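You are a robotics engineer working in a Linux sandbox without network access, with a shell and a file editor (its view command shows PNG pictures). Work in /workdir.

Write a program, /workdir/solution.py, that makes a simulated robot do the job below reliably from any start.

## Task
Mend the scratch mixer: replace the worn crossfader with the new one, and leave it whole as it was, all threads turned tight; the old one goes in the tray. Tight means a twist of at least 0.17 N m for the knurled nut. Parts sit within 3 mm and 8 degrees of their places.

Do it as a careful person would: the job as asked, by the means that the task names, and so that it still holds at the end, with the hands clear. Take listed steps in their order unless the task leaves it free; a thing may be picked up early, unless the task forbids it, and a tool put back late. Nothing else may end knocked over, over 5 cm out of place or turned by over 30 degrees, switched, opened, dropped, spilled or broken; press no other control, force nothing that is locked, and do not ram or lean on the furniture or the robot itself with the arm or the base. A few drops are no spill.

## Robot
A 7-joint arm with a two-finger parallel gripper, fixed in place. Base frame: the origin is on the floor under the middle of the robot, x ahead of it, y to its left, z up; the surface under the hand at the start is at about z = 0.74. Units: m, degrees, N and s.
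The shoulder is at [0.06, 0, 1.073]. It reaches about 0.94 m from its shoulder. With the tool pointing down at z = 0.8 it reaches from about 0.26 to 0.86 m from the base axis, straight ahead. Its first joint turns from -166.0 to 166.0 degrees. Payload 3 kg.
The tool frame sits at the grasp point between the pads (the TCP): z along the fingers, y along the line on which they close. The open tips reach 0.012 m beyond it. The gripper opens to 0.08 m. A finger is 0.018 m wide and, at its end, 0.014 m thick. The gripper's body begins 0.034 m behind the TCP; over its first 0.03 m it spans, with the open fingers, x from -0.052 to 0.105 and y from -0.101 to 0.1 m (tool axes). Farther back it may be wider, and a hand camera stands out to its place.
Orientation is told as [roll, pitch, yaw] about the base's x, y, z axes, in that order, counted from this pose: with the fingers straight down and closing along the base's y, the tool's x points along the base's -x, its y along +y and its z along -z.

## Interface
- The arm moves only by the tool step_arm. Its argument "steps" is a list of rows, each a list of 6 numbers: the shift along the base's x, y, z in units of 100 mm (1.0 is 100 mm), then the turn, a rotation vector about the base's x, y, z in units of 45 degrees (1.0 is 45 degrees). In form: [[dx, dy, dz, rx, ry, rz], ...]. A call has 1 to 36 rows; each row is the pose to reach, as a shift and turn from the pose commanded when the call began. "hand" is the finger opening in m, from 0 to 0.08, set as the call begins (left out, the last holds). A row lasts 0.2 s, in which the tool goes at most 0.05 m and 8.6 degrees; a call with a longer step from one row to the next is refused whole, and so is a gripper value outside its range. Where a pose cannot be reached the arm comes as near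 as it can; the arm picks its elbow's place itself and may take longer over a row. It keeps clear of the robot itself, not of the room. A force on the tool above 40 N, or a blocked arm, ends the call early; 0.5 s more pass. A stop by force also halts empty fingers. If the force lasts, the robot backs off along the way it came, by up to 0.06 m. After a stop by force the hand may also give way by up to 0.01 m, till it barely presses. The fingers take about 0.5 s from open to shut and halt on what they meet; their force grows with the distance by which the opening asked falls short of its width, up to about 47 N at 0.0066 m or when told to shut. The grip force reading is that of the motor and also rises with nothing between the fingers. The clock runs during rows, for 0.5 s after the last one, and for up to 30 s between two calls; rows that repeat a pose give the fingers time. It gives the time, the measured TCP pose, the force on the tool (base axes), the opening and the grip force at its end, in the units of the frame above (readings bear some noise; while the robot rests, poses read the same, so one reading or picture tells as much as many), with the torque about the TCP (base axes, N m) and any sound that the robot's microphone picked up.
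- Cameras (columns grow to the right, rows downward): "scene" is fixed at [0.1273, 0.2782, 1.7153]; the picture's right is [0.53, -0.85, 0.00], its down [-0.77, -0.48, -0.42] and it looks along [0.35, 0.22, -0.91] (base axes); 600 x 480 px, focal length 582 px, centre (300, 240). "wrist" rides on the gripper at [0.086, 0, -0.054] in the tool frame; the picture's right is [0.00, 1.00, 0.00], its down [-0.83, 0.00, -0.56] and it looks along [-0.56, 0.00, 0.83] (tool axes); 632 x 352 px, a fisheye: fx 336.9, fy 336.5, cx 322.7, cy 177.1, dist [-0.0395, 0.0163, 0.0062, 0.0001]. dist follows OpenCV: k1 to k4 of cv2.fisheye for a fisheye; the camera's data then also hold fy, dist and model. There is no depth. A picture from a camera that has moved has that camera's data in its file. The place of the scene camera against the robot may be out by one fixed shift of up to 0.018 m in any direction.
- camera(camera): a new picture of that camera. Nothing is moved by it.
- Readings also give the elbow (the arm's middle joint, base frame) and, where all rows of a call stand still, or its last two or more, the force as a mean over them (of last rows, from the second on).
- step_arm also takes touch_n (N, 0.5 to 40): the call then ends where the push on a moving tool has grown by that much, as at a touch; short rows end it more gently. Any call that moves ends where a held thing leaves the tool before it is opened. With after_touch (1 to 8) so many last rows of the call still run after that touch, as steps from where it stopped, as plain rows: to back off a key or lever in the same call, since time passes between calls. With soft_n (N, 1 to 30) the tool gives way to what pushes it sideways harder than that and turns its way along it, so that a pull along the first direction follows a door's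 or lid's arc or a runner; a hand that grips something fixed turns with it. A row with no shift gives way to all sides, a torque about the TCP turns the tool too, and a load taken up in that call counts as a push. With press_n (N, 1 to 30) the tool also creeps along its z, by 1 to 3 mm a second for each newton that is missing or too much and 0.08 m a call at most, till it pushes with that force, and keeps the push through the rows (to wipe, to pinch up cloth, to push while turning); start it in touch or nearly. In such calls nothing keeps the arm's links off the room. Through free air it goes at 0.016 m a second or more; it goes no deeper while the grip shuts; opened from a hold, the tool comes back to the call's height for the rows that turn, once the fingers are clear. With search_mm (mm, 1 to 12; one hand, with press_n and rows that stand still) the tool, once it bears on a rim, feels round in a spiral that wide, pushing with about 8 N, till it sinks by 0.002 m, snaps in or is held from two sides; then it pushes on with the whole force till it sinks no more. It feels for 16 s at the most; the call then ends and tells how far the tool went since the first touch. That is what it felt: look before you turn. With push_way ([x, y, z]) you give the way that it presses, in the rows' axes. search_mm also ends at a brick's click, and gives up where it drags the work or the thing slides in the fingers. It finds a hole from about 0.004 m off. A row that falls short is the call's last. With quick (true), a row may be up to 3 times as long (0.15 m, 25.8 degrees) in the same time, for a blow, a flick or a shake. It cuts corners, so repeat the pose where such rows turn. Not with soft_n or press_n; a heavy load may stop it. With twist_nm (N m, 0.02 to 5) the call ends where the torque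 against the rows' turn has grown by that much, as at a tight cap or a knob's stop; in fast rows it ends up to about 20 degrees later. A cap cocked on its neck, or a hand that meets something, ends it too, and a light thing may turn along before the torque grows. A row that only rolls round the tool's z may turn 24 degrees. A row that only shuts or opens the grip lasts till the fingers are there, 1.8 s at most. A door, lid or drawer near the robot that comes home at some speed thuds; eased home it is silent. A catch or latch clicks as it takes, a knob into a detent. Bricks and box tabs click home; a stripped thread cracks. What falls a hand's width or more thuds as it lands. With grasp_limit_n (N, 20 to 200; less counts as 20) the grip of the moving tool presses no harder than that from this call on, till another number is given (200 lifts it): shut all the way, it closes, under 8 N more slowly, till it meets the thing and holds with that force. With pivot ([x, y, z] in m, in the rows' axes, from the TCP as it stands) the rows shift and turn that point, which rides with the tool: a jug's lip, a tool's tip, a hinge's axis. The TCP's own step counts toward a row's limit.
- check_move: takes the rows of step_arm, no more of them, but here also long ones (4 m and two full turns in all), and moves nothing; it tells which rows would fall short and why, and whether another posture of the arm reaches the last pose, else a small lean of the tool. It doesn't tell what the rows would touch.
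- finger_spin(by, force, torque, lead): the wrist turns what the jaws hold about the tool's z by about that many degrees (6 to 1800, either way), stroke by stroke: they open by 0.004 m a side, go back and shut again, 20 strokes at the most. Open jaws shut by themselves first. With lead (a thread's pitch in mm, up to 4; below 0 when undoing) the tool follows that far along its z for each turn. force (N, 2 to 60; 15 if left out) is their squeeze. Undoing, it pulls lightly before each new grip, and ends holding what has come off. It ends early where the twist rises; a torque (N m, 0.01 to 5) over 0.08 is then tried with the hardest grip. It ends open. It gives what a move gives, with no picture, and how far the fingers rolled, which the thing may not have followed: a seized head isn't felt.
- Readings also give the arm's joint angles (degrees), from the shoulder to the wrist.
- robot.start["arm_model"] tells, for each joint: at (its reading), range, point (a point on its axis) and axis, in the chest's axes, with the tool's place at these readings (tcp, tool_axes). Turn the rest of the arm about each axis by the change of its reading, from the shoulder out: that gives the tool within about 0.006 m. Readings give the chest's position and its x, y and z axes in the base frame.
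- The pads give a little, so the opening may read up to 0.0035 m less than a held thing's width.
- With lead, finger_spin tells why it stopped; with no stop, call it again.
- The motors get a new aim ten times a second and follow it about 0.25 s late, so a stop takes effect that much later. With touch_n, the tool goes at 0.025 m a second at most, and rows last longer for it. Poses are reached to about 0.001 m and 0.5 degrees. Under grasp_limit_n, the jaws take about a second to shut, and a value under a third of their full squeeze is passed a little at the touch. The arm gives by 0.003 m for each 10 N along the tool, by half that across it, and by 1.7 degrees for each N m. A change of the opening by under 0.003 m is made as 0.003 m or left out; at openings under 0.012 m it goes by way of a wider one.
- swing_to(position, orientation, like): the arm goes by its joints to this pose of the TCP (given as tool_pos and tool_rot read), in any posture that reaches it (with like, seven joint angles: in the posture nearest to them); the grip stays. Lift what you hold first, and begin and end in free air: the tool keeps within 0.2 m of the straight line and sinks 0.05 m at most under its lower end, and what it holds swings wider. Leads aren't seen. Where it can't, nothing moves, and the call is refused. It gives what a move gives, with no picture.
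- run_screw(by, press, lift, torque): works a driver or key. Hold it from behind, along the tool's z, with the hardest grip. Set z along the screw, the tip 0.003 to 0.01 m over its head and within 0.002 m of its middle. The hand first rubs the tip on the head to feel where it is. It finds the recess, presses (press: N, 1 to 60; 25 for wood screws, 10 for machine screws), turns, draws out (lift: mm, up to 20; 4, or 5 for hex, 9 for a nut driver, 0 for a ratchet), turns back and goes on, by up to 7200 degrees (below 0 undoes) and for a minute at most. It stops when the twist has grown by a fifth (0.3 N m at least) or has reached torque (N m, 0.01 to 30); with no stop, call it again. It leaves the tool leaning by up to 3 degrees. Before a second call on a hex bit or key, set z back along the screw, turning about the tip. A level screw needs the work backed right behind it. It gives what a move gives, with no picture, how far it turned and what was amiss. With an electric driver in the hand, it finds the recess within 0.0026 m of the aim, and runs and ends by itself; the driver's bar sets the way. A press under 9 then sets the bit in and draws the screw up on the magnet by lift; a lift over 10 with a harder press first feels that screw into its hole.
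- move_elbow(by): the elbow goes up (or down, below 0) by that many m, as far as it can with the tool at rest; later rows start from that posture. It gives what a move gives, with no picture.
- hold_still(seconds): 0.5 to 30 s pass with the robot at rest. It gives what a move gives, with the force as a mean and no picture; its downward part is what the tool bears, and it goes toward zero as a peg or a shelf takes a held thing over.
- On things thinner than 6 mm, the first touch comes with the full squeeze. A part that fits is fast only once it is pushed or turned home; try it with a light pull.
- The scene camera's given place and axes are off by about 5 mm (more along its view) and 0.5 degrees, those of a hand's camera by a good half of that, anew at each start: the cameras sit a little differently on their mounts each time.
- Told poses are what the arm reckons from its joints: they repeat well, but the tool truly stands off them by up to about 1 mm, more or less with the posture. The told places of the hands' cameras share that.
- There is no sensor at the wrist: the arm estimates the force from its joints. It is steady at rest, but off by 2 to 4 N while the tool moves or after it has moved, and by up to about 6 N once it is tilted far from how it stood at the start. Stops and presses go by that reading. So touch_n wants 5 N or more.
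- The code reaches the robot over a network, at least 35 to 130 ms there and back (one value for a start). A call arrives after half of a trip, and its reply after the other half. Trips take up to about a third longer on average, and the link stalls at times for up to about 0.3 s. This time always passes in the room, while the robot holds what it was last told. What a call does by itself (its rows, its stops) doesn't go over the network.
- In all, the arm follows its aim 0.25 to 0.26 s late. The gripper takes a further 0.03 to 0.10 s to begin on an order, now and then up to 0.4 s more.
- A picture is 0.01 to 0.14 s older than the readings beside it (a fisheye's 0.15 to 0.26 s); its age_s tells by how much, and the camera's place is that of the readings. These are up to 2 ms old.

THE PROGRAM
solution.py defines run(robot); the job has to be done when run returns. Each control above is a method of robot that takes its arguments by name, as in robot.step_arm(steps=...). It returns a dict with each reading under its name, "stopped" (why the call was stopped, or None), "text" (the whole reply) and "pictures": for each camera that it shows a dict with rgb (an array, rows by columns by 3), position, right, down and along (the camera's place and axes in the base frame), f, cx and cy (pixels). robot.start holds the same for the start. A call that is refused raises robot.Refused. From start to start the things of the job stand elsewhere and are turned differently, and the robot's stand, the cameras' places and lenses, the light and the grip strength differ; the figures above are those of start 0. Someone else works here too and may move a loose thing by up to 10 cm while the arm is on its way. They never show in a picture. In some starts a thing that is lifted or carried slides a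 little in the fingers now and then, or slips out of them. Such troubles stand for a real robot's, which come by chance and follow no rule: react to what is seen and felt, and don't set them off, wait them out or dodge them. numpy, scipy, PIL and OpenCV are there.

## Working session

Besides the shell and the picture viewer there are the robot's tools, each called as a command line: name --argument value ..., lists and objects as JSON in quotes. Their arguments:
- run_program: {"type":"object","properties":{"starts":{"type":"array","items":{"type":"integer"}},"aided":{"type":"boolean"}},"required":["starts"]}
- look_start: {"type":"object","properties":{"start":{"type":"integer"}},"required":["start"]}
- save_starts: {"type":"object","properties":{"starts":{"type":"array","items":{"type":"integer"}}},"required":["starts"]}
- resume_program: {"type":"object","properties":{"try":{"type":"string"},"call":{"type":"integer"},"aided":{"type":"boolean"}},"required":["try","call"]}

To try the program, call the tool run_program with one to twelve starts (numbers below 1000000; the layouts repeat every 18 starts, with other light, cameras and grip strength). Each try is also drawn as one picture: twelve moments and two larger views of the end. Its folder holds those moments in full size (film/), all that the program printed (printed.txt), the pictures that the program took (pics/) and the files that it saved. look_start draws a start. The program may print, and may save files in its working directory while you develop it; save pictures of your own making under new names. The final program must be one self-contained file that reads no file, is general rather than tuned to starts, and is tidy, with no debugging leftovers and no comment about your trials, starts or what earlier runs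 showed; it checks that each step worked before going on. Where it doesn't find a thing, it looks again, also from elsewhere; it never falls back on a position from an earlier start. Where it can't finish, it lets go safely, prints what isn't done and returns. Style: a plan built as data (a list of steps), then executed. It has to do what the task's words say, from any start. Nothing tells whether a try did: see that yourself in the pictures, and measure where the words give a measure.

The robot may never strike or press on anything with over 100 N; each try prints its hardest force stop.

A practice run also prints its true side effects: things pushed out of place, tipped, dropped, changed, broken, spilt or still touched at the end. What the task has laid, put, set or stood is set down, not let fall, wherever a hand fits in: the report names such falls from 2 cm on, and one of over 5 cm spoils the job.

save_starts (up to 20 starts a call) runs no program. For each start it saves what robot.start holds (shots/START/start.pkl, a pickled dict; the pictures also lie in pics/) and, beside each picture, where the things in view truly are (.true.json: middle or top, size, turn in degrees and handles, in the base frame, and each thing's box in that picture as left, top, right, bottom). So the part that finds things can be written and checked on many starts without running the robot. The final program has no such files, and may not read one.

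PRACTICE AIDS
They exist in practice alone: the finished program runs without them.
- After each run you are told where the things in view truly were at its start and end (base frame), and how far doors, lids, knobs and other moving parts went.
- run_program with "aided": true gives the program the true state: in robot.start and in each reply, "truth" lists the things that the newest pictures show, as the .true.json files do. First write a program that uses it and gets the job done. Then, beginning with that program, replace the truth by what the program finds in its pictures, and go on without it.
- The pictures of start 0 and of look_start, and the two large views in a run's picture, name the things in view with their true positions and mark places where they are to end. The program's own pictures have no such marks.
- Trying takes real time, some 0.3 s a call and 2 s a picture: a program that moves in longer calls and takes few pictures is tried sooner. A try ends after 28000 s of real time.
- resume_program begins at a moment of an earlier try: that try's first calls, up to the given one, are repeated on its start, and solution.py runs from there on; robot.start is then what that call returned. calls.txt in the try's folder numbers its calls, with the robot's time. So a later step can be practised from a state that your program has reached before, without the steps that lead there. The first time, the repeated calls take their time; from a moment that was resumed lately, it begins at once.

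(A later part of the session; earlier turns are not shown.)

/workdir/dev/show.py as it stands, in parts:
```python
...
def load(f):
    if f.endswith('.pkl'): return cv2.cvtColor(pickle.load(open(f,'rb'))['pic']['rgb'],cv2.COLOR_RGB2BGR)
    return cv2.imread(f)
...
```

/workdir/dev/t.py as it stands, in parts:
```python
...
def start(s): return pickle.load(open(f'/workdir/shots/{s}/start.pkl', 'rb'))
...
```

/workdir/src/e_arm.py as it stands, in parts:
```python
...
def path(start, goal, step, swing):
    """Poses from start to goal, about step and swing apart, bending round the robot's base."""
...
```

```bash
cd /workdir; cat src/h_hand* src/i_job*
```

```text
# ------------------------------------------------------------------ handling

HOVER = 0.055
ON_NUT = shift(z=NUT_HEIGHT)


def grasp(shop, part, grip):
    """Come down on a part and shut the fingers on it."""
    arm, tool = shop.arm, part.pose @ grip.frame
    arm.travel(raised(tool, 0.035), hand=grip.opening)
    if arm.feel(tool) and arm.pose[2, 3] > tool[2, 3] + 0.002:
        shop.note_snag()
        raise Setback(f"the fingers met something on their way to the {part.name}")
    arm.fingers(0, grip.force)
    if abs(arm.gap - grip.width) > 0.003:
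        raise Setback(f"the fingers missed the {part.name}")
    x, _, z = place_of(inverse(arm.pose) @ tool)
    part.grip, part.hold = grip, shift(x, 0, z) @ inverse(grip.frame)


def let_go(shop):
    part = shop.arm.unload()
    shop.arm.fingers(part.grip.opening)


def take(shop, part, grips, limit=np.inf):
    """Lift a loose part with the handiest of the grips; tells whether one was handy enough."""
    arm = shop.arm
    spins = range(0, 360, 30 if part.is_nut() else 180) if abs(part.pose[2, 2]) > 0.9 else [0]
    choices = [(spin, grip) for spin in spins for grip in grips]
    tools = [part.pose @ turn(z=spin) @ grip.frame for spin, grip in choices]
    costs = [shop.awkwardness([tool], grip.opening, part)[0] + 3 * grip.width
             + (spin == 180 and not part.is_nut()) * 3 for tool, (spin, grip) in zip(tools, choices)]
    index = shop.first_in_reach(tools, costs, limit)
    if index is None:
        return False
    spin, grip = choices[index]
    part.pose = part.pose @ turn(z=spin)
    view = shop.look(raised(tools[index], HOVER), hand=grip.opening)
    if not shop.shows(view, part):
        raise Setback(f"the {part.name} is no longer where it was")
    grasp(shop, part, grip)
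    if not shop.see_hold(part, shop.look()):
        raise Setback(f"the {part.name} is not rightly between the fingers")
    arm.load = part
    arm.rise(HOVER)
    return True


def apron(part, pose):
    """Points on the table under and closely around a part."""
    corners = part.shape.at(pose).corners
    middle = corners.mean(0)
    outward = unit((corners - middle) * [1, 1, 0])
    hull = cv2.convexHull(np.float32((corners + 0.015 * outward)[:, :2].copy()))[:, 0]
    grid = middle[:2] + 0.012 * (np.argwhere(np.ones((17, 17))) - 8)
    grid = grid[[cv2.pointPolygonTest(hull, tuple(point), False) >= 0 for point in grid]]
    return np.c_[grid, np.full(len(grid), TABLE_Z)]


def free_spot(shop, later=None):
    """The handiest pose for the load on the table; later is a grip that has to have room there."""
    part = shop.arm.load
    tilts = [(part.grip.down, range(0, 360, 15))]
    rests = np.array(resting_poses(part.shape, tilts, (0, 0), TABLE_Z))
    around = apply(part.hold @ inverse(rests[0]), apron(part, rests[0]))
    places, margins = shop.bench.places()
    radii, way = radius_of(places), apart(places, place_of(shop.mixer))
    costs = 0.7 * way + 25 * np.maximum(0.07 + np.abs(part.shape.corners).max() - margins, 0)
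    usable = (radii > 0.4) & (radii < 0.76) & (way < 0.6) & (costs < 1.5)
    poses = np.array([shift(*place) @ rests for place in places[usable]]).reshape(-1, 4, 4)
    tools = poses @ inverse(part.hold)
    costs = np.repeat(costs[usable], len(rests))
    costs += shop.awkwardness(tools, part.grip.opening, more=around)
    if later is not None:
        tools = poses @ later.frame
        costs += shop.awkwardness(tools, later.opening)
    return poses[shop.first_in_reach(tools, costs)]


def spot_on_nut(shop):
    """The best loose nut as a stand for the fader in the hand, and the fader's pose on it."""
    part, choices, costs = shop.arm.load, [], []
    for nut in shop.loose():
        if nut.is_nut() and nut.upright():
            poses = np.array([shift(*place_of(nut.pose)) @ turn(z=yaw) @ ON_NUT
                              for yaw in range(0, 360, 10)])
            choices += [(nut, pose) for pose in poses]
            costs += list(shop.awkwardness(poses @ inverse(part.hold), part.grip.opening, nut)
                          + np.maximum(abs(wind_of(poses @ part.top_grip.frame)) - 135, 0) / 30)
    return choices[shop.first_in_reach([pose @ inverse(part.hold) for _, pose in choices], costs)]


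def spot_in_tray(shop):
    """The load's pose in the tray; for a far tray the hand leans outward."""
    part, tray = shop.arm.load, shop.parts["tray"]
    sideways = heading(bearing(place_of(tray.pose)) + 90)
    choices = [(x, y, lean, yaw) for x in (-0.02, -0.01, 0, 0.01, 0.02) for y in (-0.015, 0, 0.015)
               for lean in (0, 6, 12, 18) for yaw in range(0, 360, 15)]
    tools = np.array([shift(*apply(tray.pose, (x, y, 0))) @ turn(*-lean * sideways)
                      @ tool_at((0, 0, 0), yaw) for x, y, lean, yaw in choices])
    tips = underside(part.grip.opening)
    points = carried(tools, np.vstack([part.shape.at(part.hold).corners, tips[tips[:, 2] > -0.01]]))
    tools[:, 2, 3] += TABLE_Z + TRAY_FLOOR - points[..., 2].min(1)
    extent = abs(apply(inverse(tray.pose), points)[..., :2]).max(1)
    costs = (shop.awkwardness(tools, part.grip.opening, tray) + np.abs(choices) @ [4, 6, 0.03, 0]
             + 200 * np.maximum(extent - [0.055, 0.040], 0).sum(1))
    return tools[shop.first_in_reach(tools, costs)] @ part.hold


def set_down(shop, pose, on_table=True):
    """Lower the load till it bears, let go and draw back."""
    arm, part = shop.arm, shop.arm.load
    view = shop.look(raised(pose @ inverse(part.hold), HOVER))
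    ground = apron(part, pose)
    covered = (view.sample(view.match("table"), view.project(ground)[None]) < 0.15).mean()
    if covered < 0.15 or not on_table:
        tool = pose @ inverse(part.hold)
        arm.travel(raised(tool, 0.025))
        arm.feel(raised(tool, -0.009))
    height = (arm.pose @ part.hold)[2, 3] - pose[2, 3]
    if height > 0.006 and on_table:
        shop.bench.block(ground)
    if not -0.004 < height <= 0.006:
        raise Setback(f"the {part.name} does not come to rest where it is meant to")
    let_go(shop)
    part.pose = raised(part.pose, -height)
    arm.rise(HOVER)


def park(shop):
    """Put the load by, with room for what comes next, and see how it stands there.

    The new fader would topple on its pins, so a nut serves as its stand.
    """
    part, fader = shop.arm.load, shop.parts["new fader"]
    if part is fader and part.grip.down is UPRIGHT:
        shop.locate(spot_on_nut(shop)[0])
        set_down(shop, spot_on_nut(shop)[1], on_table=False)
    else:
        later = part.rest_like(part.grip.down).tipping or part.top_grip
        if part.is_nut() and later is part.top_grip and not (fader.seated or fader.upright()):
            later = fader.rests[-1].tipping
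            later = later._replace(frame=ON_NUT @ turn(z=-90) @ later.frame)
        set_down(shop, free_spot(shop, later))
    if not shop.shows(shop.look(), part):
        shop.locate(part)


# ------------------------------------------------------------------ work on the mixer

STROKE = 125  # a stroke of the wrist goes this far to either side of its middle
STROKES = 10  # enough for the length of a stud's thread
PITCH, THREAD = 0.0008, 0.005  # of the studs, and how far a nut travels on them
NUT_FREE, NUT_LIGHT, NUT_FIRM = 0.033, 0.022, 0.016  # openings of the fingers
TIGHT = 0.3  # N m; well over what the task asks, as the arm's sense of twist is rough


def twirl(shop, nut, way, squeeze, strokes):
    """Turn the nut between the fingers stroke by stroke: way 1 undoes it, way -1 does it up."""
    arm, lowest = shop.arm, (shop.seat_of(nut) @ nut.top_grip.frame)[2, 3]
    for _ in range(strokes):
        arm.roll(-way * STROKE, NUT_FREE)
        level = np.clip(arm.aim[2, 3] + way * PITCH * STROKE / 180, lowest, lowest + THREAD)
        arm.roll(way * STROKE, squeeze, level - arm.aim[2, 3])
    arm.roll(0, NUT_FREE)


def unseat(shop, part):
    """Take a part off the mixer."""
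    arm = shop.arm
    if not shop.on_seat(part):
        raise Setback(f"the {part.name} is not on its seat")
    grasp(shop, part, part.top_grip)
    if part.is_nut():
        twirl(shop, part, 1, NUT_FIRM, STROKES)
        arm.fingers(0, part.grip.force)
    start = arm.aim
    arm.load, part.seated = part, False
    if arm.feel(raised(start, part.fit.entry + 0.008), part.fit.push + 5):
        arm.follow([start])
        let_go(shop)
        part.seated = True
        raise Setback(f"the {part.name} is still held fast")
    arm.rise(0.02)


def insert(shop, part):
    """Bring the load down on its seat, feel it in and push it home."""
    arm = shop.arm
    shop.over_seat(part)
    if not part.held_well():
        raise Setback(f"the {part.name} has slid in the fingers")
    tool = shop.seat_of(part) @ inverse(part.hold)
    thread = THREAD if part.is_nut() else 0.0

    def height():
        return arm.pose[2, 3] - tool[2, 3] - thread

    arm.travel(raised(tool, part.fit.entry + 0.008))
    arm.feel(raised(tool, -0.005))
    if height() > 0.002:
        arm.press(part.fit.push, search_mm=3)
    if height() > 0.003:
        raise Setback(f"the {part.name} does not go onto its seat")
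    if not part.is_nut():
        arm.press(part.fit.push)


def run_down(shop, nut):
    """Spin the nut in the fingers down its thread with a light grip."""
    shop.arm.roll(-STROKE, NUT_LIGHT)
    shop.arm.unload()
    nut.seated = True
    twirl(shop, nut, -1, NUT_LIGHT, STROKES - 1)


def tighten(shop, nut):
    """Turn a nut that is down with a firm grip, then feel that it takes the twist."""
    arm = shop.arm
    nut.pose = shop.seat_of(nut)
    grasp(shop, nut, nut.top_grip)
    for strokes in 3, 1, 1, 1:
        twirl(shop, nut, -1, NUT_FIRM, strokes)
        if arm.takes_twist(TIGHT):
            arm.fingers(nut.top_grip.opening)
            return
    raise Setback(f"the {nut.name} does not get tight")


def check_seat(shop, part):
    shop.arm.rise(0.03)
    if shop.standoff(part, shop.over_seat(part)) > 0.002:
        view = shop.look(shop.mixer @ tool_at((0, 0, 0.13), 100))
        shop.track_mixer(view)
        if shop.standoff(part, view) > 0.002:
            raise Setback(f"the {part.name} is not home")


# ------------------------------------------------------------------ the steps of the job

def survey(shop):
    wide = shop.map_bench(shop.calibrate([shop.find_mixer()]))
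    for part in shop.parts["tray"], shop.parts["new fader"]:
        found = [sighting for view in wide[:2]
                 for sighting in shop.sightings(part, view, place_of(shop.mixer), 0.45)]
        part.pose = max(found, key=score_of, default=(0, None))[1]
        shop.locate(part)
        shop.bench.forget(part.placed())


def pick_up(shop, part, leeway=1.0):
    """Get a part into the hand from wherever it is.

    One that lies is taken so as to tip it, unless that is more awkward than the leeway.
    """
    if shop.arm.load is part:
        return
    if not part.seated:
        shop.locate(part)
    if part.seated:
        unseat(shop, part)
        return
    rest = part.rest_like(part.pose)
    if not (rest.tipping and take(shop, part, [rest.tipping], leeway)):
        take(shop, part, rest.grips)


def set_aside(shop, part):
    for leeway in 1.0, 2.5, BUMP, 2 * BUMP:
        pick_up(shop, part, leeway)
        park(shop)
        if part.upright():
            return
    raise Setback(f"the {part.name} does not stay upright")


def scrap(shop, part):
    if not (part.seated or shop.arm.load) and shop.in_tray(part):
        return
    pick_up(shop, part, leeway=0)
    shop.locate(shop.parts["tray"])
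    set_down(shop, spot_in_tray(shop), on_table=False)
    if not shop.in_tray(part):
        raise Setback(f"the {part.name} is not in the tray")


def fit(shop, part):
    pick_up(shop, part)
    if not part.held_well():
        set_aside(shop, part)
        pick_up(shop, part)
    insert(shop, part)
    if part.is_nut():
        run_down(shop, part)
        check_seat(shop, part)
        tighten(shop, part)
    else:
        let_go(shop)
        part.seated = True
    check_seat(shop, part)


def stand_clear(shop):
    shop.arm.travel(overview(bearing(place_of(shop.mixer))))


PLAN = [
    ("find the mixer, the tray and the new fader", survey),
    ("pull off the cap", set_aside, "cap"),
    ("undo the right nut", set_aside, "right nut"),
    ("stand the new fader up", set_aside, "new fader"),
    ("undo the left nut", set_aside, "left nut"),
    ("lift off the cover", set_aside, "cover"),
    ("put the worn fader in the tray", scrap, "worn fader"),
    ("plug in the new fader", fit, "new fader"),
    ("put the cover back", fit, "cover"),
    ("do the left nut up tight", fit, "left nut"),
    ("do the right nut up tight", fit, "right nut"),
    ("push the cap on", fit, "cap"),
    ("take the hand away", stand_clear),
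]
ATTEMPTS = 8


def withdraw(arm):
    """Get up from the work; fingers that carry nothing let go first."""
    if not arm.load and arm.gap < 0.077:
        arm.fingers(min(arm.gap + 0.016, 0.08))
    arm.rise(max(CRUISE_Z - arm.aim[2, 3], 0.005))


def attempt(shop, title, action, *names):
    """Carry out one step, beginning afresh after a setback; tells whether it is done."""
    for count in range(ATTEMPTS):
        try:
            if count:
                withdraw(shop.arm)
            action(shop, *[shop.parts[name] for name in names])
            return True
        except (Setback, shop.arm.robot.Refused) as trouble:
            print(f"{title}: {trouble}")
    return False


def give_up(shop):
    withdraw(shop.arm)
    if shop.arm.load:
        set_down(shop, free_spot(shop))
        withdraw(shop.arm)


def run(robot):
    shop = Workshop(robot)
    for index, step in enumerate(PLAN):
        if not attempt(shop, *step):
            attempt(shop, "let go", give_up)
            print("Not done:", "; ".join(title for title, *_ in PLAN[index:]))
            return
    print("Done: the new fader is in, the mixer is whole and the worn fader is in the tray.")
```

```bash
cd /workdir; cat src/b_shapes* src/d_bench*
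```

```text
# ------------------------------------------------------------------ part drawings

def circle(diameter, x=0.0, y=0.0, sides=16):
    angles = (np.arange(sides) + 0.5) * 2 * np.pi / sides
    radius = diameter / 2 / np.cos(np.pi / sides)
    return np.stack([x + radius * np.cos(angles), y + radius * np.sin(angles)], 1)


def rectangle(length, width, x=0.0, y=0.0, corner=0.0):
    signs = np.array([[1, 1], [-1, 1], [-1, -1], [1, -1]])
    corners = signs * [length / 2 - corner, width / 2 - corner] + [x, y]
    return np.repeat(corners, 3, 0) + circle(2 * corner, sides=12) if corner else corners


class Shape:
    """Convex solids with a colour each, and points along their edges."""

    SPACING = 3.0

    def __init__(self, **fields):
        self.__dict__.update(fields)

    @classmethod
    def prism(cls, outline, low, high, colour, top=None, contrast=0, traced=True):
        """A solid between two outlines. Contrast marks print lighter (+1) or darker (-1)."""
        below = np.c_[outline, np.full(len(outline), low)]
        above = np.c_[outline if top is None else top, np.full(len(outline), high)]
        sides = unit(np.cross(np.roll(below, -1, 0) - below, above - below))
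        edges = []
        for i, side in enumerate(sides):
            after = (i + 1) % len(sides)
            edges.append((above[i], above[after], side, UP))
            if not contrast:
                edges.append((below[i], below[after], side, -UP))
                edges.append((below[i], above[i], side, sides[i - 1]))
        rows = []
        for start, end, face, other in edges if traced else []:
            length = np.linalg.norm(end - start)
            count = int(np.ceil(length / max(cls.SPACING, length / 24))) if length > 1.0 else 0
            for part in (np.arange(count) + 0.5) / max(count, 1):
                point = (start + part * (end - start)) / 1000
                rows.append([point, (end - start) / length, face, other])
        rows = np.reshape(rows, (-1, 4, 3))
        levels = np.r_[(sides * below).sum(1), high, -low] / 1000
        return cls(normals=np.vstack([sides, UP, -UP]), levels=levels,
                   counts=np.array([len(levels)]), colours=np.array([colour]),
                   corners=np.vstack([below, above]) / 1000, points=rows[:, 0],
                   directions=rows[:, 1:], contrasts=np.full(len(rows), contrast))

    @classmethod
    def marking(cls, outline, level, contrast):
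        return cls.prism(outline, level - 0.05, level + 0.05, "any", contrast=contrast)

    @classmethod
    def join(cls, *shapes):
        return cls(**{name: np.concatenate([vars(shape)[name] for shape in shapes])
                      for name in vars(shapes[0])})

    def at(self, pose):
        normals = self.normals @ pose[:3, :3].T
        moved = dict(normals=normals, levels=self.levels + normals @ pose[:3, 3],
                     corners=apply(pose, self.corners), points=apply(pose, self.points),
                     directions=self.directions @ pose[:3, :3].T)
        return Shape(**{**vars(self), **moved})

    def cast(self, origin, rays):
        """How far each unit ray goes before it hits, and which solid it hits."""
        slope = (rays @ self.normals.T).astype(np.float32)
        slope[slope == 0] = 1e-9
        reach = (self.levels - self.normals @ origin).astype(np.float32) / slope
        starts = np.cumsum(self.counts) - self.counts
        enter = np.maximum.reduceat(np.where(slope < 0, reach, -np.inf), starts, axis=1)
        leave = np.minimum.reduceat(np.where(slope > 0, reach, np.inf), starts, axis=1)
        hits = np.where((enter < leave) & (enter > 0), enter, np.inf)
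        return hits.min(1), hits.argmin(1)

    def solids(self):
        """The corners of each solid: those of its lower outline, then those of its upper."""
        return np.split(self.corners, np.cumsum(2 * (self.counts - 2))[:-1])

    def middle(self):
        return (self.corners.min(0) + self.corners.max(0)) / 2

    def foot(self):
        return self.corners[:, 2].min()


CONTROLS = np.array([(side * x, y, 0) for side in (-1, 1) for x, y in ((40, 106), (64, 159))]) / 1000


def draw_mixer():
    """The origin is on the table, under the middle of the crossfader; y points to the back."""
    solids = [Shape.prism(rectangle(189.6, 219.8, y=76, corner=5), 4, 55, "black"),
              Shape.prism(rectangle(170, 200, y=76), 0, 4, "any", traced=False),
              Shape.marking(rectangle(176, 1.3, y=36), 55, +1)]
    for side in (-1, 1):
        solids += [Shape.prism(circle(4.8, 51 * side, sides=12), 55, 82.4, "any"),
                   Shape.prism(rectangle(14, 8, 40 * side, 106), 55, 67, "any", traced=False),
                   Shape.prism(circle(14, 64 * side, 159, 8), 55, 71, "any", traced=False),
                   Shape.marking(circle(10.2, 22 * side), 55, +1),
                   Shape.marking(circle(6.1, 22 * side), 55.1, -1)]
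    return Shape.join(*solids)


def draw_cover():
    solids = [Shape.prism(rectangle(126, 40), 0, 18, "red"),
              Shape.marking(rectangle(56, 4.9), 18, -1)]
    for side in (-1, 1):
        solids.append(Shape.marking(circle(6, 51 * side), 18, -1))
        solids += [Shape.marking(rectangle(1.1, 8, x, 12.5 * side), 18, +1)
                   for x in (-22.5, 0, 22.5)]
    return Shape.join(*solids)


def draw_nut():
    return Shape.join(Shape.prism(circle(14), 0, 5, "steel"),
                      Shape.prism(circle(24.1, sides=24), 5, 15, "steel"),
                      Shape.marking(circle(5.5), 15, -1))


def draw_cap():
    skirt = rectangle(15, 23.8, corner=1)
    return Shape.join(Shape.prism(skirt, 0, 10, "grey"),
                      Shape.prism(skirt, 10, 17, "grey", top=rectangle(10, 23.8, corner=1)),
                      Shape.marking(rectangle(1.2, 21.6), 17, -1))


def draw_fader(case, board):
    """The origin is under the middle of the circuit board, between the pins."""
    return Shape.join(Shape.prism(rectangle(73.8, 21.8), 0, 2.4, board),
                      Shape.prism(rectangle(73.8, 22), 2.4, 14, case),
                      Shape.prism(rectangle(8, 3), 14, 30, "steel"),
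                      Shape.marking(rectangle(56, 3.8), 14, -1),
                      *[Shape.prism(circle(3.6, x, sides=12), -9.8, 0, "gold") for x in (-22, 22)])


def draw_tray():
    return Shape.prism(rectangle(124, 94, corner=8), 0, 25, "yellow",
                       top=rectangle(130, 100, corner=8))


def draw_fingers(gap):
    """Both fingers in the tool frame, drawn a little large."""
    tip = rectangle(20, 18, y=500 * gap + 8.5)
    root = rectangle(30, 30, y=500 * gap + 33)
    finger = Shape.join(Shape.prism(tip, -16, 12, "any", traced=False),
                        Shape.prism(root, -40, -6, "any", top=tip, traced=False))
    return Shape.join(finger, finger.at(turn(z=180)))


# ------------------------------------------------------------------ room on the table

BUMP = 4.0  # the cost of a pose in which the hand would meet something


def underside(opening):
    """Points on the lower side of the fingers, the palm and the camera, in the tool frame."""
    points = [(x, side * (500 * opening + out + thick), z)
              for side in (-1, 1) for x in (-9, 0, 9) for thick in (0, 7, 14)
              for out, z in ((0, 12), (8, -8), (18, -24))]
    points += [(x, y, z) for y in np.linspace(-101, 101, 15)
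               for x, z in ((-51, -44), (-34, -38), (-17, -34), (0, -34), (17, -34), (34, -38))]
    points += [(x, y, z) for y in np.linspace(-45, 45, 7)
               for x, z in ((50, -39), (66, -39), (82, -39), (94, -48), (105, -58))]
    return np.array(points) / 1000


WRIST = np.array([0.0, 0.0, -0.207])
UNDER_WRIST = np.vstack([np.c_[circle(width, sides=sides), np.full(sides, -0.085)]
                         for width, sides in ((0.08, 6), (0.16, 12), (0.24, 18))])


def carried(poses, points):
    """For each pose, where these points of its frame are."""
    return points @ poses[:, :3, :3].transpose(0, 2, 1) + poses[:, None, :3, 3]


def hand_points(tools, opening):
    """For each tool pose, the low points of the hand and the wrist."""
    return np.concatenate([carried(tools, underside(opening)),
                           carried(tools, WRIST[None]) + UNDER_WRIST], axis=1)


class Bench:
    """The heights of what stands on the table, carved out of pictures from several sides."""

    CELL = 0.005
    SPAN = 0.75
    LEVELS = (0.0, 0.015, 0.03, 0.045, 0.06, 0.09, 0.13, 0.3)

    def __init__(self, views, centre):
        self.corner = np.asarray(centre)[:2] - self.SPAN
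        count = int(2 * self.SPAN / self.CELL)
        places = self.corner + self.CELL * np.moveaxis(np.indices((count, count)), 0, -1)
        open_air = []
        for level in self.LEVELS[:-1]:
            points = np.dstack([places, np.full((count, count), TABLE_Z + level)])
            fringe = np.ones((1, 1) if level else (7, 7))
            seen = [view.sample(cv2.erode(view.match("table"), fringe), view.project(points), 0.0)
                    for view in views]
            open_air.append(np.max(seen, 0) > 0.7)
        self.heights = np.array(self.LEVELS)[np.argmax(open_air + [np.ones_like(open_air[0])], 0)]
        for index in (1, 2):
            filled = ndimage.binary_opening(~open_air[index], iterations=2)
            self.heights = np.maximum(self.heights, filled * self.LEVELS[index])
        patches, _ = ndimage.label(ndimage.binary_opening(open_air[0], iterations=2))
        top = places[patches == 1 + np.bincount(patches[patches > 0] - 1, minlength=1).argmax()]
        self.table = self.patch(top)
        self.heights[self.patch(np.vstack([top, circle(0.3)])) & ~self.table] = 0

    def cells(self, points):
        cells = np.round((np.asarray(points)[..., :2] - self.corner) / self.CELL)
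        return np.int32(np.clip(cells, 0, len(self.heights) - 1))

    def patch(self, points):
        """The cells within the convex outline of the points."""
        mask = np.zeros(self.heights.shape, np.uint8)
        if len(points):
            cv2.fillConvexPoly(mask, cv2.convexHull(self.cells(points)[:, ::-1].copy()), 1)
        return mask > 0

    def places(self):
        """A grid of places on the table, and how far each is from its edge."""
        cells = np.argwhere(self.table[::4, ::4]) * 4
        margins = self.CELL * ndimage.distance_transform_edt(self.table)
        return self.corner + self.CELL * cells, margins[tuple(cells.T)]

    def block(self, points):
        self.heights = np.maximum(self.heights, 0.03 * self.patch(points))

    def forget(self, shape):
        """Take a thing out of the map, to be put in from its drawing wherever it is."""
        self.heights[ndimage.binary_dilation(self.patch(shape.corners), iterations=3)] = 0

    def with_things(self, shapes):
        heights = self.heights.copy()
        for shape in shapes:
            for corners in shape.solids():
                heights = np.maximum(heights, self.patch(corners) * (corners[:, 2].max() - TABLE_Z))
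        return heights

    def crowding(self, heights, points):
        """For each row of points, how much they are in or close to something."""
        rows, columns = np.moveaxis(self.cells(points), -1, 0)

        def depths(margin):
            near = ndimage.maximum_filter(heights, 2 * margin + 1)[rows, columns]
            return np.clip(TABLE_Z + near + 0.004 - points[..., 2], 0, 0.015) * (near > 0)

        inland = ndimage.binary_erosion(self.table, iterations=4)[rows, columns]
        return BUMP * (inland & (depths(1) > 0.004)).any(-1) + sum(
            weight * depths(margin).sum(-1) for margin, weight in ((0, 30), (2, 5), (5, 1)))
```

```bash
cd /workdir; cat src/c_eye*; cat dev/hook.py dev/inject.py dev/lg.sh dev/sub.py
```

```text
# ------------------------------------------------------------------ seeing

# Log colours are told as lightness, greenness and warmth, counted from those of the table.
TONES = np.array([[1 / 3, 1 / 3, 1 / 3], [-0.5, 1.0, -0.5], [1.0, 0.0, -1.0]], np.float32)
SOFTNESS = np.array([0.3, 0.04, 0.1], np.float32)
EDGE_WEIGHTS = np.array([1.0, 2.5, 0.8], np.float32)
COLOURS = {
    "table": ((-9.0, -0.055, -0.25), (9.0, 0.075, 0.28)),
    "grey": ((-1.0, -0.22, -0.25), (9.0, -0.05, 0.3)),
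    "black": ((-9.0, -0.24, -0.45), (-0.3, -0.04, 0.25)),
    "red": ((-9.0, -1.2, 0.3), (9.0, -0.27, 1.6)),
    "rust": ((-9.0, -0.25, 0.15), (0.2, 0.0, 0.85)),
    "board": ((-9.0, 0.07, -0.9), (9.0, 1.0, 0.3)),
    "gold": ((-9.0, -0.05, 0.35), (9.0, 1.0, 2.5)),
    "yellow": ((-9.0, 0.02, 0.75), (9.0, 0.9, 2.5)),
}
UNSEEN = 0.4


class View:
    """One picture with its camera. The screen is whatever stands in front: fingers, a load."""

    def __init__(self, picture, trim=np.eye(4), screen=None):
        self.told = np.eye(4)
        self.told[:3] = np.column_stack(
            [picture[key] for key in ("right", "down", "along", "position")])
        self.set_trim(trim)
        self.focal = np.array([picture["f"], picture.get("fy", picture["f"])])
        self.centre = np.array([picture["cx"], picture["cy"]])
        self.bend = picture["dist"] if picture.get("model") == "fisheye" else None
        self.screen = screen
        self.rgb = np.asarray(picture["rgb"], np.float32) + 2
        self.size = np.array(self.rgb.shape[1::-1])
        tones = np.log(cv2.GaussianBlur(self.rgb, (0, 0), 1.2)) @ TONES.T
        some = tones[::4, ::4].reshape(-1, 3)
        greenish = some[(abs(some[:, 1] - 0.16) < 0.08) & (abs(some[:, 2] - 0.15) < 0.35)]
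        table = np.median(greenish, 0) if len(greenish) > 200 else [4.3, 0.14, 0.15]
        self.tones = tones - np.float32(table)
        self.matches = {}

    def set_trim(self, trim):
        self.pose = self.told @ trim
        self.eye = place_of(self.pose)

    def behind(self, shape):
        """The same picture, with one more thing in the way."""
        view = copy.copy(self)
        view.screen, view.matches = Shape.join(self.screen, shape), {}
        return view

    def bent(self, angle):
        square = angle * angle
        k1, k2, k3, k4 = self.bend
        return 1 + square * (k1 + square * (k2 + square * (k3 + square * k4)))

    def project(self, points):
        local = (np.asarray(points) - self.eye) @ self.pose[:3, :3]
        if self.bend is None:
            return local[..., :2] / np.maximum(local[..., 2:], 1e-6) * self.focal + self.centre
        radius = np.maximum(np.hypot(local[..., :1], local[..., 1:2]), 1e-12)
        angle = np.arctan2(radius, local[..., 2:])
        return local[..., :2] * angle * self.bent(angle) / radius * self.focal + self.centre

    def rays(self, pixels):
        flat = (np.asarray(pixels) - self.centre) / self.focal
        depth = np.ones_like(flat[..., :1])
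        if self.bend is not None:
            angle = radius = np.maximum(np.hypot(flat[..., :1], flat[..., 1:]), 1e-12)
            for _ in range(4):
                angle = radius / self.bent(angle)
            flat, depth = flat / radius * np.sin(angle), np.cos(angle)
        return unit(np.concatenate([flat, depth], -1)) @ self.pose[:3, :3].T

    def on_level(self, pixels, level):
        rays = self.rays(pixels)
        return self.eye + rays * (level - self.eye[2]) / np.minimum(rays[..., 2:], -1e-3)

    def inside(self, pixels, margin=2):
        return ((pixels >= margin) & (pixels <= self.size - 1 - margin)).all(-1)

    def outline(self, shape):
        """The pixels that a shape covers."""
        mask = np.zeros(self.size[::-1], np.uint8)
        for corners in shape.solids():
            between = [corners + part * (np.roll(corners, step, 0) - corners)
                       for part in (0, 0.25, 0.5, 0.75) for step in (1, len(corners) // 2)]
            pixels = np.clip(self.project(np.vstack(between)), -2000, 2000)
            cv2.fillConvexPoly(mask, cv2.convexHull(np.int32(pixels.round())), 1)
        return mask > 0

    def hidden(self):
        if "hidden" not in self.matches:
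            clear = np.zeros(self.size[::-1], bool)
            self.matches["hidden"] = clear if self.screen is None else self.outline(self.screen)
        return self.matches["hidden"]

    def match(self, colour):
        """For each pixel, from 0 to 1, how well it has this colour."""
        if colour not in self.matches:
            low, high = np.float32(COLOURS[colour])
            depth = np.minimum(self.tones - low, high - self.tones) / SOFTNESS
            agreement = np.clip(depth + 0.5, 0, 1)
            self.matches[colour] = agreement[..., 0] * agreement[..., 1] * agreement[..., 2]
            self.matches[colour][self.hidden()] = UNSEEN
        return self.matches[colour]

    def sample(self, image, pixels, outside=UNSEEN):
        """The image's values at a two-dimensional array of pixels."""
        return cv2.remap(image, np.float32(pixels), None, cv2.INTER_LINEAR,
                         borderMode=cv2.BORDER_CONSTANT, borderValue=outside)


def pixel_grid(corner, counts, stride):
    columns, rows = np.meshgrid(np.arange(counts[0]), np.arange(counts[1]))
    return corner + stride * np.stack([columns, rows], -1)


def colour_search(view, shape, pose, ground, reach):
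    """Slide a shape by up to reach to where the colours fit best; gives the score and pose."""
    placed = shape.at(pose)
    middle = placed.middle()
    pixels = view.project(placed.corners)
    low, high = pixels.min(0), pixels.max(0)
    stride = max(1.0, np.sqrt(np.prod(high - low)) / 26)
    corner, counts = low - 3 * stride, np.int32((high - low) / stride) + 8
    rays = view.rays(pixel_grid(corner, counts, stride)).reshape(-1, 3)
    distance, solid = placed.cast(view.eye, rays)
    covered = np.isfinite(distance).reshape(counts[::-1])
    # Steel looks grey only where it faces up; its sides mirror what is around.
    tops = np.array([corners[:, 2].max() for corners in placed.solids()])[solid]
    on_top = view.eye[2] + np.minimum(distance, 9) * rays[:, 2] > tops - 0.002
    colours = placed.colours[solid]
    colours = np.where(colours == "steel", np.where(on_top, "grey", "any"), colours)
    colours = np.where(covered, colours.reshape(covered.shape), "any")
    around = ndimage.binary_dilation(covered, iterations=3) & ~covered
    slack = int(reach * view.focal[0] / np.linalg.norm(middle - view.eye) / stride)
    window = pixel_grid(corner - slack * stride, counts + 2 * slack, stride)

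    def agreement(colour, mask):
        seen = view.sample(view.match(colour), window)
        return cv2.matchTemplate(seen, np.float32(mask), cv2.TM_CCORR) / mask.sum()

    masks = {colour: colours == colour for colour in set(colours.flat) - {"any"}}
    if not masks:
        return 0.0, pose
    weights = {colour: np.sqrt(mask.sum()) for colour, mask in masks.items()}
    within = sum(weights[colour] * agreement(colour, mask) for colour, mask in masks.items())
    scores = within / sum(weights.values()) * (0.2 + 0.8 * agreement(ground, around))
    row, column = np.unravel_index(scores.argmax(), scores.shape)
    pixel = view.project(middle) + stride * (np.array([column, row]) - slack)
    return max(float(scores.max()), 0.0), shift(*(view.on_level(pixel, middle[2]) - middle)) @ pose


def likely_places(view, colour, ground, size, level, near, reach, allowed):
    """Places around near where a patch of this colour and size lies on the ground colour."""
    cell = size / 8
    steps = np.arange(-reach - size, reach + size, cell)
    points = np.stack(np.broadcast_arrays(near[0] + steps[:, None], near[1] + steps, level), -1)
    pixels = view.project(points)
    patch = ndimage.gaussian_filter(view.sample(view.match(colour), pixels, 0.0), 1.5)
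    plain = view.sample(view.match(ground), pixels)
    wide, narrow = (width ** 2 * ndimage.uniform_filter(plain, width) for width in (17, 11))
    scores = np.sqrt(abs(patch)) * ((wide - narrow) / (17 ** 2 - 11 ** 2)) ** 2
    scores *= (patch > 0.08) & (apart(points, near) < reach) & allowed(points)
    scores[view.sample(np.float32(view.hidden()), pixels, 1.0) > 0] = 0
    peaks = (scores == ndimage.maximum_filter(scores, 7)) & (scores > 0.02)
    return points[peaks][np.argsort(-scores[peaks])[:5]]


def edge_profiles(view, placed, width):
    """The visible edge points, their normals in the picture, and the edge strength across."""
    offsets = placed.points - view.eye
    rays, distance = unit(offsets), np.linalg.norm(offsets, axis=1)
    tangents, faces, others = placed.directions.transpose(1, 0, 2)
    front, other_front = (rays * faces).sum(1) < 0, (rays * others).sum(1) < 0
    rounded = (faces * others).sum(1) > 0.85
    pixels = view.project(placed.points)
    along = view.project(placed.points + 0.001 * tangents) - pixels
    chosen = np.flatnonzero(np.where(rounded, front != other_front, front | other_front)
                            & view.inside(pixels, 5)
                            & (np.linalg.norm(np.cross(rays, tangents), axis=1) > 0.25))
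    blockers = placed if view.screen is None else Shape.join(placed, view.screen)
    chosen = chosen[blockers.cast(view.eye, rays[chosen])[0] > distance[chosen] - 0.0005]
    pixels, along = pixels[chosen], unit(along[chosen])
    normals = along[:, ::-1] * [1, -1]
    outward = view.project(placed.points[chosen] + 0.001 * faces[chosen]) - pixels
    normals *= np.where((normals * outward).sum(1, keepdims=True) < 0, -1, 1)
    steps = np.arange(-width - 1, width + 1.01, 0.5)
    if not len(chosen):
        return chosen, normals, steps[2:-2], np.zeros((0, len(steps) - 4))
    grid = pixels[:, None] + steps[:, None] * normals[:, None]
    strips = sum(cv2.remap(view.rgb, np.float32(grid + side * along[:, None]), None,
                           cv2.INTER_CUBIC, borderMode=cv2.BORDER_REPLICATE)
                 for side in (-2, -1, 0, 1, 2)) / 5
    slopes = (strips[:, 4:] + strips[:, 3:-1] - strips[:, 1:-3] - strips[:, :-4]) / 2
    slopes = slopes / (strips.mean(1, keepdims=True) + 15) @ TONES.T * EDGE_WEIGHTS
    contrasts = placed.contrasts[chosen, None]
    strength = np.where(contrasts == 0, np.linalg.norm(slopes, axis=2),
                        np.maximum(-contrasts * slopes[..., 0], 0))
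    return chosen, normals, steps[2:-2], strength


def edge_peaks(steps, strength):
    """Where each profile has an edge, and how much each edge counts (0 to 1)."""
    before, here, after = strength[:, :-2], strength[:, 1:-1], strength[:, 2:]
    is_peak = (here >= before) & (here > after)
    places = steps[1:-1] + 0.25 * (before - after) / np.minimum(before - 2 * here + after, -1e-9)
    floor = np.maximum(0.07, 2.0 * np.percentile(strength, 25, axis=1, keepdims=True))
    return np.where(is_peak, places, 0), is_peak * here ** 3 / (here ** 3 + floor ** 3)


def edge_fit(views, shape, pose, freedom, spreads=(6, 4, 2, 1, 0.7), axes=np.eye(3), trim=None):
    """Pull a shape onto the edges in the views, and with them the camera's trim if given.

    Freedom tells how far the pose may be off along and about the axes. Gives the
    pose, the share of the visible edges that the pictures bear out, and the trim.
    """
    leeway = np.r_[freedom, [0.003] * 3 + [0.25] * 3 if trim is not None else np.zeros(6)]
    free = np.flatnonzero(leeway)
    state, support = np.zeros(12), 0.0

    def unpack(values):
        moved = nudged(pose, np.r_[axes @ values[:3], axes @ values[3:6]])
        return moved, None if trim is None else nudged(trim, values[6:])

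    def seen_at(view, points, values):
        moved, trimmed = unpack(values)
        if trim is not None:
            view.set_trim(trimmed)
        return view.project(apply(moved, points))

    for spread in spreads:
        slopes, places, weights = [], [], []
        for view in views:
            seen_at(view, shape.points[:1], state)
            placed = shape.at(unpack(state)[0])
            chosen, normals, steps, strength = edge_profiles(view, placed, 4 + 2 * int(spread))
            trials = [seen_at(view, shape.points[chosen], state + 0.01 * leeway * np.eye(12)[i])
                      for i in free]
            base = seen_at(view, shape.points[chosen], state)
            slopes.append(100 * ((np.array(trials) - base) * normals).sum(2).T)
            peak_places, peak_weights = edge_peaks(steps, strength)
            places.append(peak_places)
            weights.append(peak_weights)
        slopes, places, weights = np.vstack(slopes), np.vstack(places), np.vstack(weights)
        if len(slopes) < 12:
            return pose, 0.0, trim
        step = np.zeros(len(free))
        for _ in range(8):
            pull = weights * np.exp(-0.5 * ((places - (slopes @ step)[:, None]) / spread) ** 2)
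            pull /= (pull.sum(1, keepdims=True) + 0.15) * (2 * spread) ** 2
            step = np.linalg.solve(slopes.T * pull.sum(1) @ slopes + np.eye(len(free)),
                                   slopes.T @ (pull * places).sum(1) - state[free] / leeway[free])
        state[free] += step * leeway[free]
        misses = places - (slopes @ step)[:, None]
        support = float((weights * np.exp(-0.5 * (misses / 1.2) ** 2)).max(1).mean())
    fitted, trimmed = unpack(state)
    return fitted, support, trimmed


FLAT, ASKEW = (0.01, 0.01, 0, 0, 0, 5), (0.01, 0.01, 0.006, 8, 8, 5)


def score_of(found):
    return found[0]


def support_of(fit):
    return fit[1]


def recognise(view, shape, guesses, ground, reach, freedom=FLAT):
    """The best pose within reach of the guesses, with a score from 0 to 1."""
    guesses = [pose for pose in guesses
               if view.inside(view.project(apply(pose, shape.middle())), -20)]
    rough = sorted((colour_search(view, shape, pose, ground, reach) for pose in guesses),
                   key=score_of, reverse=True)
    best = (0.0, None)
    for score, pose in rough[:4]:
        if score > max(0.15, 0.7 * rough[0][0]):
            pose = max((colour_search(view, shape, spun(pose, angle), ground, reach / 4)
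                        for angle in (0, -4, 4, -8, 8)), key=score_of)[1]
            pose, support, _ = edge_fit([view], shape, pose, freedom)
            score = support * colour_search(view, shape, pose, ground, 0)[0] ** 0.5
            best = max(best, (score, pose), key=score_of)
    return best


def propped(view, shape, pose, ground):
    """The score and pose of a thing that seems to be at this pose but lies on something else."""
    sight = view.eye - apply(pose, shape.middle())
    found = [recognise(view, shape, [shift(*height * sight / sight[2]) @ pose @ turn(*tilt)],
                       ground, 0.015, ASKEW)
             for height in (0.005, 0.015)
             for tilt in ((0, 0), (15, 0), (-15, 0), (0, 10), (0, -10))]
    return max(found, key=score_of)


def resting_poses(shape, rests, place, level):
    """Poses of a shape over a place; a rest is a tilt and the turns in which it looks unlike."""
    poses = []
    for tilt, yaws, *_ in rests:
        for yaw in yaws:
            placed = shape.at(turn(z=yaw) @ tilt)
            x, y = np.asarray(place)[:2] - placed.middle()[:2]
            poses.append(shift(x, y, level - placed.foot()) @ turn(z=yaw) @ tilt)
    return poses


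def hunt(view, shape, rests, colour, ground, level, near, reach, allowed=lambda places: True):
    """Look for a thing that rests in any way within reach of near; gives (score, pose) pairs."""
    extent = np.sort(np.ptp(shape.corners, axis=0))
    size = (extent[2] + extent[1]) / 2
    middle, found = level + extent[0] / 2, []
    for place in likely_places(view, colour, ground, size, middle, near, reach, allowed):
        guesses = [resting_poses(shape, [rest], place, level) for rest in rests]
        found.append(max((recognise(view, shape, poses, ground, size / 2) for poses in guesses),
                         key=score_of))
    return [(score, pose) for score, pose in found if pose is not None]



# ---- dev hook
import pickle, time, traceback, sys
LOG = open('log.txt', 'w', buffering=1)
DEV = dict(n=0, truth=[], t=0, views=0)
def log(*a): print(f"[{DEV['n']:3d} {DEV['t']:6.1f}]", *a, file=LOG)
def _f(p): return 'None' if p is None else '(%.1f %.1f %.1f yaw %.1f tilt %.1f)' % (*(p[:3, 3] * 1000), bearing(p[:3, 0]), angle_between(p[:3, 2], UP))
TN = {'cap': 'fader cap', 'cover': 'fader cover', 'worn fader': 'worn crossfader', 'new fader': 'new crossfader', 'tray': 'scrap tray', 'left nut': 'knurled nut', 'right nut': 'knurled nut', 'mixer': 'scratch mixer'}
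def _tr(name, near):
    c = [t for t in DEV['truth'] if t['name'] == TN[name]]
    if not c: return ''
    t = min(c, key=lambda t: np.linalg.norm(np.array(t.get('centre', t.get('top'))) - near))
    p = np.array(t.get('centre', t.get('top')))
    return 'TRUE d=%s yaw %s tilt %s' % (np.round((near - p) * 1000, 1).tolist(), t.get('yaw'), t.get('tilt'))
def _mid(part, pose): return apply(pose, part.shape.middle())
class Spy:
    def __init__(s, r): s.r = r; s.start = r.start; s.Refused = r.Refused
    def __getattr__(s, name):
        def call(**kw):
            d = getattr(s.r, name)(**kw); DEV['n'] += 1; DEV['t'] = d.get('time_s', DEV['t'])
            if d.get('truth'): DEV['truth'] = d['truth']
            if name == 'camera': return d
            extra = [l for l in d['text'].split('\n') if not l.startswith(('chest', 'elbow', 'joint', 'time_s', 'tool_', 'contact_', 'moment', 'finger_gap', 'grip_force', 'every row', 'mean force'))]
            k = {a: b for a, b in kw.items() if a not in ('steps', 'quick', 'push_way', 'grasp_limit_n')}
            if name == 'check_move':
                if extra: log('   check', extra[0][:200])
            else: log('  ', name if name != 'step_arm' else f"x{len(kw['steps'])}", k or '', np.round(np.array(d['tool_pos']) * 1000, 1).tolist(), d['tool_rot'], 'F', d['contact_force'], 'gap %.1f' % (d['finger_gap'] * 1000), 'J', *np.int32(d['joint angles']), ' / '.join(x for x in extra if not x.startswith('stops so far')).replace('the force on the tool changed by as much as was asked; the commanded pose now lies on the row\'s line, as far along as the tool got', 'TOUCH')[:300])
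            return d
        return call
def _wrap(owner, name, after=None, before=None):
    orig = owner[name] if isinstance(owner, dict) else getattr(owner, name)
    def w(*a, **k):
        if before: before(*a, **k)
        r = orig(*a, **k)
        if after: after(r, *a, **k)
        return r
    if isinstance(owner, dict): owner[name] = w
    else: setattr(owner, name, w)
G = globals()
def _state(shop): return {k: v for k, v in vars(shop).items() if k not in ('arm', 'bench', 'parts')} | {'parts': {n: {k: getattr(p, k) for k in ('pose', 'hold', 'seated')} for n, p in shop.parts.items()}, 'load': shop.arm.load and shop.arm.load.name, 'tool': shop.arm.pose, 'gap': shop.arm.gap}
def _pic(r, arm, camera):
    DEV['views'] += 1
    pickle.dump(dict(pic=r, state=_state(DEV['shop']), truth=DEV['truth']), open('v%03d.pkl' % DEV['views'], 'wb'))
    log('   view', DEV['views'], camera)
_wrap(Arm, 'picture', _pic)
_wrap(Workshop, '__init__', lambda r, s, robot: DEV.update(shop=s))
_wrap(G, 'edge_fit', lambda r, *a, **k: DEV.setdefault('sup', []).append(round(r[1], 2)))
_wrap(G, 'recognise', lambda r, *a, **k: DEV.update(rec=r))
_mx = lambda s: _f(s.mixer) + ' ' + _tr('mixer', apply(s.mixer, (0, .076, .0415)))
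_wrap(Workshop, 'find_mixer', lambda r, s: log('found mixer %.2f' % DEV['rec'][0], _mx(s)))
_wrap(Workshop, 'track_mixer', lambda r, s, v: log('mixer', DEV['sup'][-1], _mx(s)))
_wrap(Workshop, 'calibrate', lambda r, s, v: log('calibrated', DEV['sup'][-1], _mx(s), np.round(s.trim[:3, 3] * 1000, 1), np.round(turn_between(np.eye(4), s.trim), 2)))
_wrap(Workshop, 'map_bench', lambda r, s, *a: pickle.dump(vars(s.bench), open('bench.pkl', 'wb')))
_wrap(Workshop, 'shows', lambda r, s, v, p, others=(): log('shows', p.name, r, '%.2f' % DEV['rec'][0], ['%.2f' % o[0] for o in others], _f(p.pose), p.pose is not None and _tr(p.name, _mid(p, p.pose))))
_wrap(Workshop, 'in_tray', lambda r, s, p: log('in tray', r))
_wrap(Workshop, 'sightings', lambda r, s, p, *a: log('sightings', p.name, [('%.2f' % sc, _f(po)) for sc, po in r]))
_wrap(Workshop, 'standoff', lambda r, s, p, v: log('standoff', p.name, '%.1f' % (r * 1000), DEV['sup'][-3:], _tr(p.name, _mid(p, s.seat_of(p)))))
_wrap(Workshop, 'see_hold', lambda r, s, p, v: log('in hand', p.name, r, DEV['sup'][-3:], 'off', np.round((place_of(p.hold) - place_of(inverse(p.grip.frame))) * 1000, 1), np.round(turn_between(inverse(p.grip.frame), p.hold), 1), _tr(p.name, _mid(p, s.arm.pose @ p.hold))))
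_wrap(Workshop, 'first_in_reach', lambda r, s, tools, costs, *a: log('none of cost %.2f' % min(costs)) if r is None else log('chose cost %.2f (best %.2f)' % (costs[r], min(costs)), _f(tools[r]), 'wind %.0f' % wind_of(tools[r])))
_wrap(G, 'attempt', None, lambda shop, title, *a: log('=====', title))
_init = Setback.__init__
Setback.__init__ = lambda s, m: (log('!!!!! SETBACK', m), _init(s, m))[1]
_run = run
def run(robot):
    t0 = time.process_time()
    try: _run(Spy(robot))
    except Exception:
        log(traceback.format_exc()); print(traceback.format_exc()[-600:])
    print('t=%.0f calls=%d cpu=%.0f' % (DEV['t'], DEV['n'], time.process_time() - t0))

# ---- dev fault injection: open the fingers now and then while carrying
import os
SEED, RATE, MOST = 1, 0.09, 5
_follow = Arm.follow
def follow(arm, poses, **options):
    if 'rng' not in DEV: DEV.update(rng=np.random.default_rng(SEED + int(abs(arm.pose[:3, 3] @ [1e4, 1e6, 1e5]))), drops=0)
    rng = DEV['rng']
    if arm.load and len(poses) > 2 and 'hand' not in options and DEV['drops'] < MOST and rng.random() < RATE:
        k = int(rng.integers(1, len(poses) - 1)); DEV['drops'] += 1
        if not _follow(arm, poses[:k], **options): return False
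        part = arm.load; log('>>>>> DROP', part.name, _f(arm.pose @ part.hold))
        o = {a: b for a, b in options.items() if a == 'quick'}
        _follow(arm, [poses[k]], hand=min(0.08, part.grip.width + 0.02), grasp_limit_n=200, **o)
        arm.note(dict(tool_rot=LAST['tool_rot'], tool_pos=LAST['tool_pos'], finger_gap=0.0, text='', stopped='x'))
    return _follow(arm, poses, **options)
Arm.follow = follow
LAST = {}
_wrap(Arm, 'note', None, lambda a, reply, *r: LAST.update(reply))
_unload = Arm.unload
def unload(arm):
    if arm.gap == 0.0: arm.gap = 0.079
    return _unload(arm)
Arm.unload = unload
#!/bin/bash
# lg.sh run from-pattern count : filtered log
f=$(ls -d /workdir/runs/$1*)/log.txt
grep -v -E "view [0-9]+|x1[0-3] \{'hand': 0.0(33|16|21)\}" $f | sed -n "/$2/,\$p" | head -${3:-60} | cut -c1-${4:-230}
def sub(p,a,b):
    p='/workdir/src/'+p.replace('.py','')+'.py' if '/' not in p else p
    s=open(p).read(); assert a in s,(p,a); open(p,'w').write(s.replace(a,b))
```

```bash
cd /workdir; ls runs | tail -15; ls runs/024_start18 | head -20; sed -n 100,130p runs/024_start18/calls.txt | cut -c1-220; python3 - <<'E'
import pickle
s=pickle.load(open('shots/0/start.pkl','rb')) if __import__('os').path.exists('shots/0/start.pkl') else None
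print(s.keys()); print(s['arm_model'])
E
```

```text
023_start16
023_start17
024_start12
024_start13
024_start14
024_start16
024_start17
024_start18
024_start19
024_start20
024_start21
024_start22
024_start23
024_start24
025_start18
bench.pkl
calls.txt
film
film.png
log.txt
pics
printed.txt
solution.py
v001.pkl
v002.pkl
v003.pkl
v004.pkl
v005.pkl
v006.pkl
v007.pkl
v008.pkl
v009.pkl
v010.pkl
v011.pkl
v012.pkl
100 181.3 s camera
101 181.5 s check_move
102 183.4 s step_arm
103 183.4 s camera
104 184.3 s check_move
105 187.7 s step_arm
106 187.8 s camera
107 188.8 s step_arm
108 191.8 s step_arm
109 192.7 s step_arm
110 192.8 s camera
111 194.4 s step_arm
112 194.4 s check_move
113 194.5 s check_move
114 199.3 s step_arm
115 199.3 s camera
116 200.4 s check_move
117 203.5 s step_arm
118 203.6 s camera
119 204.6 s step_arm
120 207.3 s step_arm
121 208.2 s step_arm
122 209.8 s step_arm
123 209.9 s camera
124 213.4 s step_arm
125 213.5 s camera
126 214.8 s step_arm
127 215.8 s step_arm
128 216.8 s step_arm
129 218.0 s step_arm
130 219.0 s step_arm
dict_keys(['stopped', 'text', 'time_s', 'tool_pos', 'tool_rot', 'contact_force', 'moment', 'finger_gap', 'grip_force', 'joint angles', 'elbow', 'chest position', 'chest axes', 'pictures', 'arm_model'])
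{'at': [13.74, -36.55, 0.75, 149.14, 0.44, 67.42, 14.1], 'range': [[-164.0, 164.0], [-99.0, 99.0], [-164.0, 164.0], [6.0, 174.0], [-164.0, 164.0], [-33.0, 179.0], [-209.0, 119.0]], 'point': [[0.06, 0.0, 0.0], [0.06, 0.0, 0.0], [-0.1228, -0.0447, 0.2539], [-0.0587, -0.0279, 0.303], [0.3157, 0.0672, 0.2316], [0.3157, 0.0672, 0.2316], [0.401, 0.0887, 0.1246]], 'axis': [[0.0, 0.0, 1.0], [-0.2375, 0.9714, 0.0], [-0.5785, -0.1414, 0.8034], [-0.2477, 0.9688, -0.0078], [0.8952, 0.2258, -0.3842], [-0.2448, 0.9696, -0.0007], [-0.0002, -0.0008, -1.0]], 'slides': [False, False, False, False, False, False, False], 'tcp': [0.4009, 0.0886, 0.0246], 'tool_axes': [[-1.0, -0.0013, 0.0002], [-0.0013, 1.0, -0.0008], [-0.0002, -0.0008, -1.0]]}
```

```bash
cd /workdir; grep -o "J [-0-9 ]*" runs/025*/log.txt | awk '{print $2,$3,$4,$5,$6,$7,$8}' | uniq | awk 'NR%4==0' | head -70 | column -c 200
```

```text
bash: column: command not found
```

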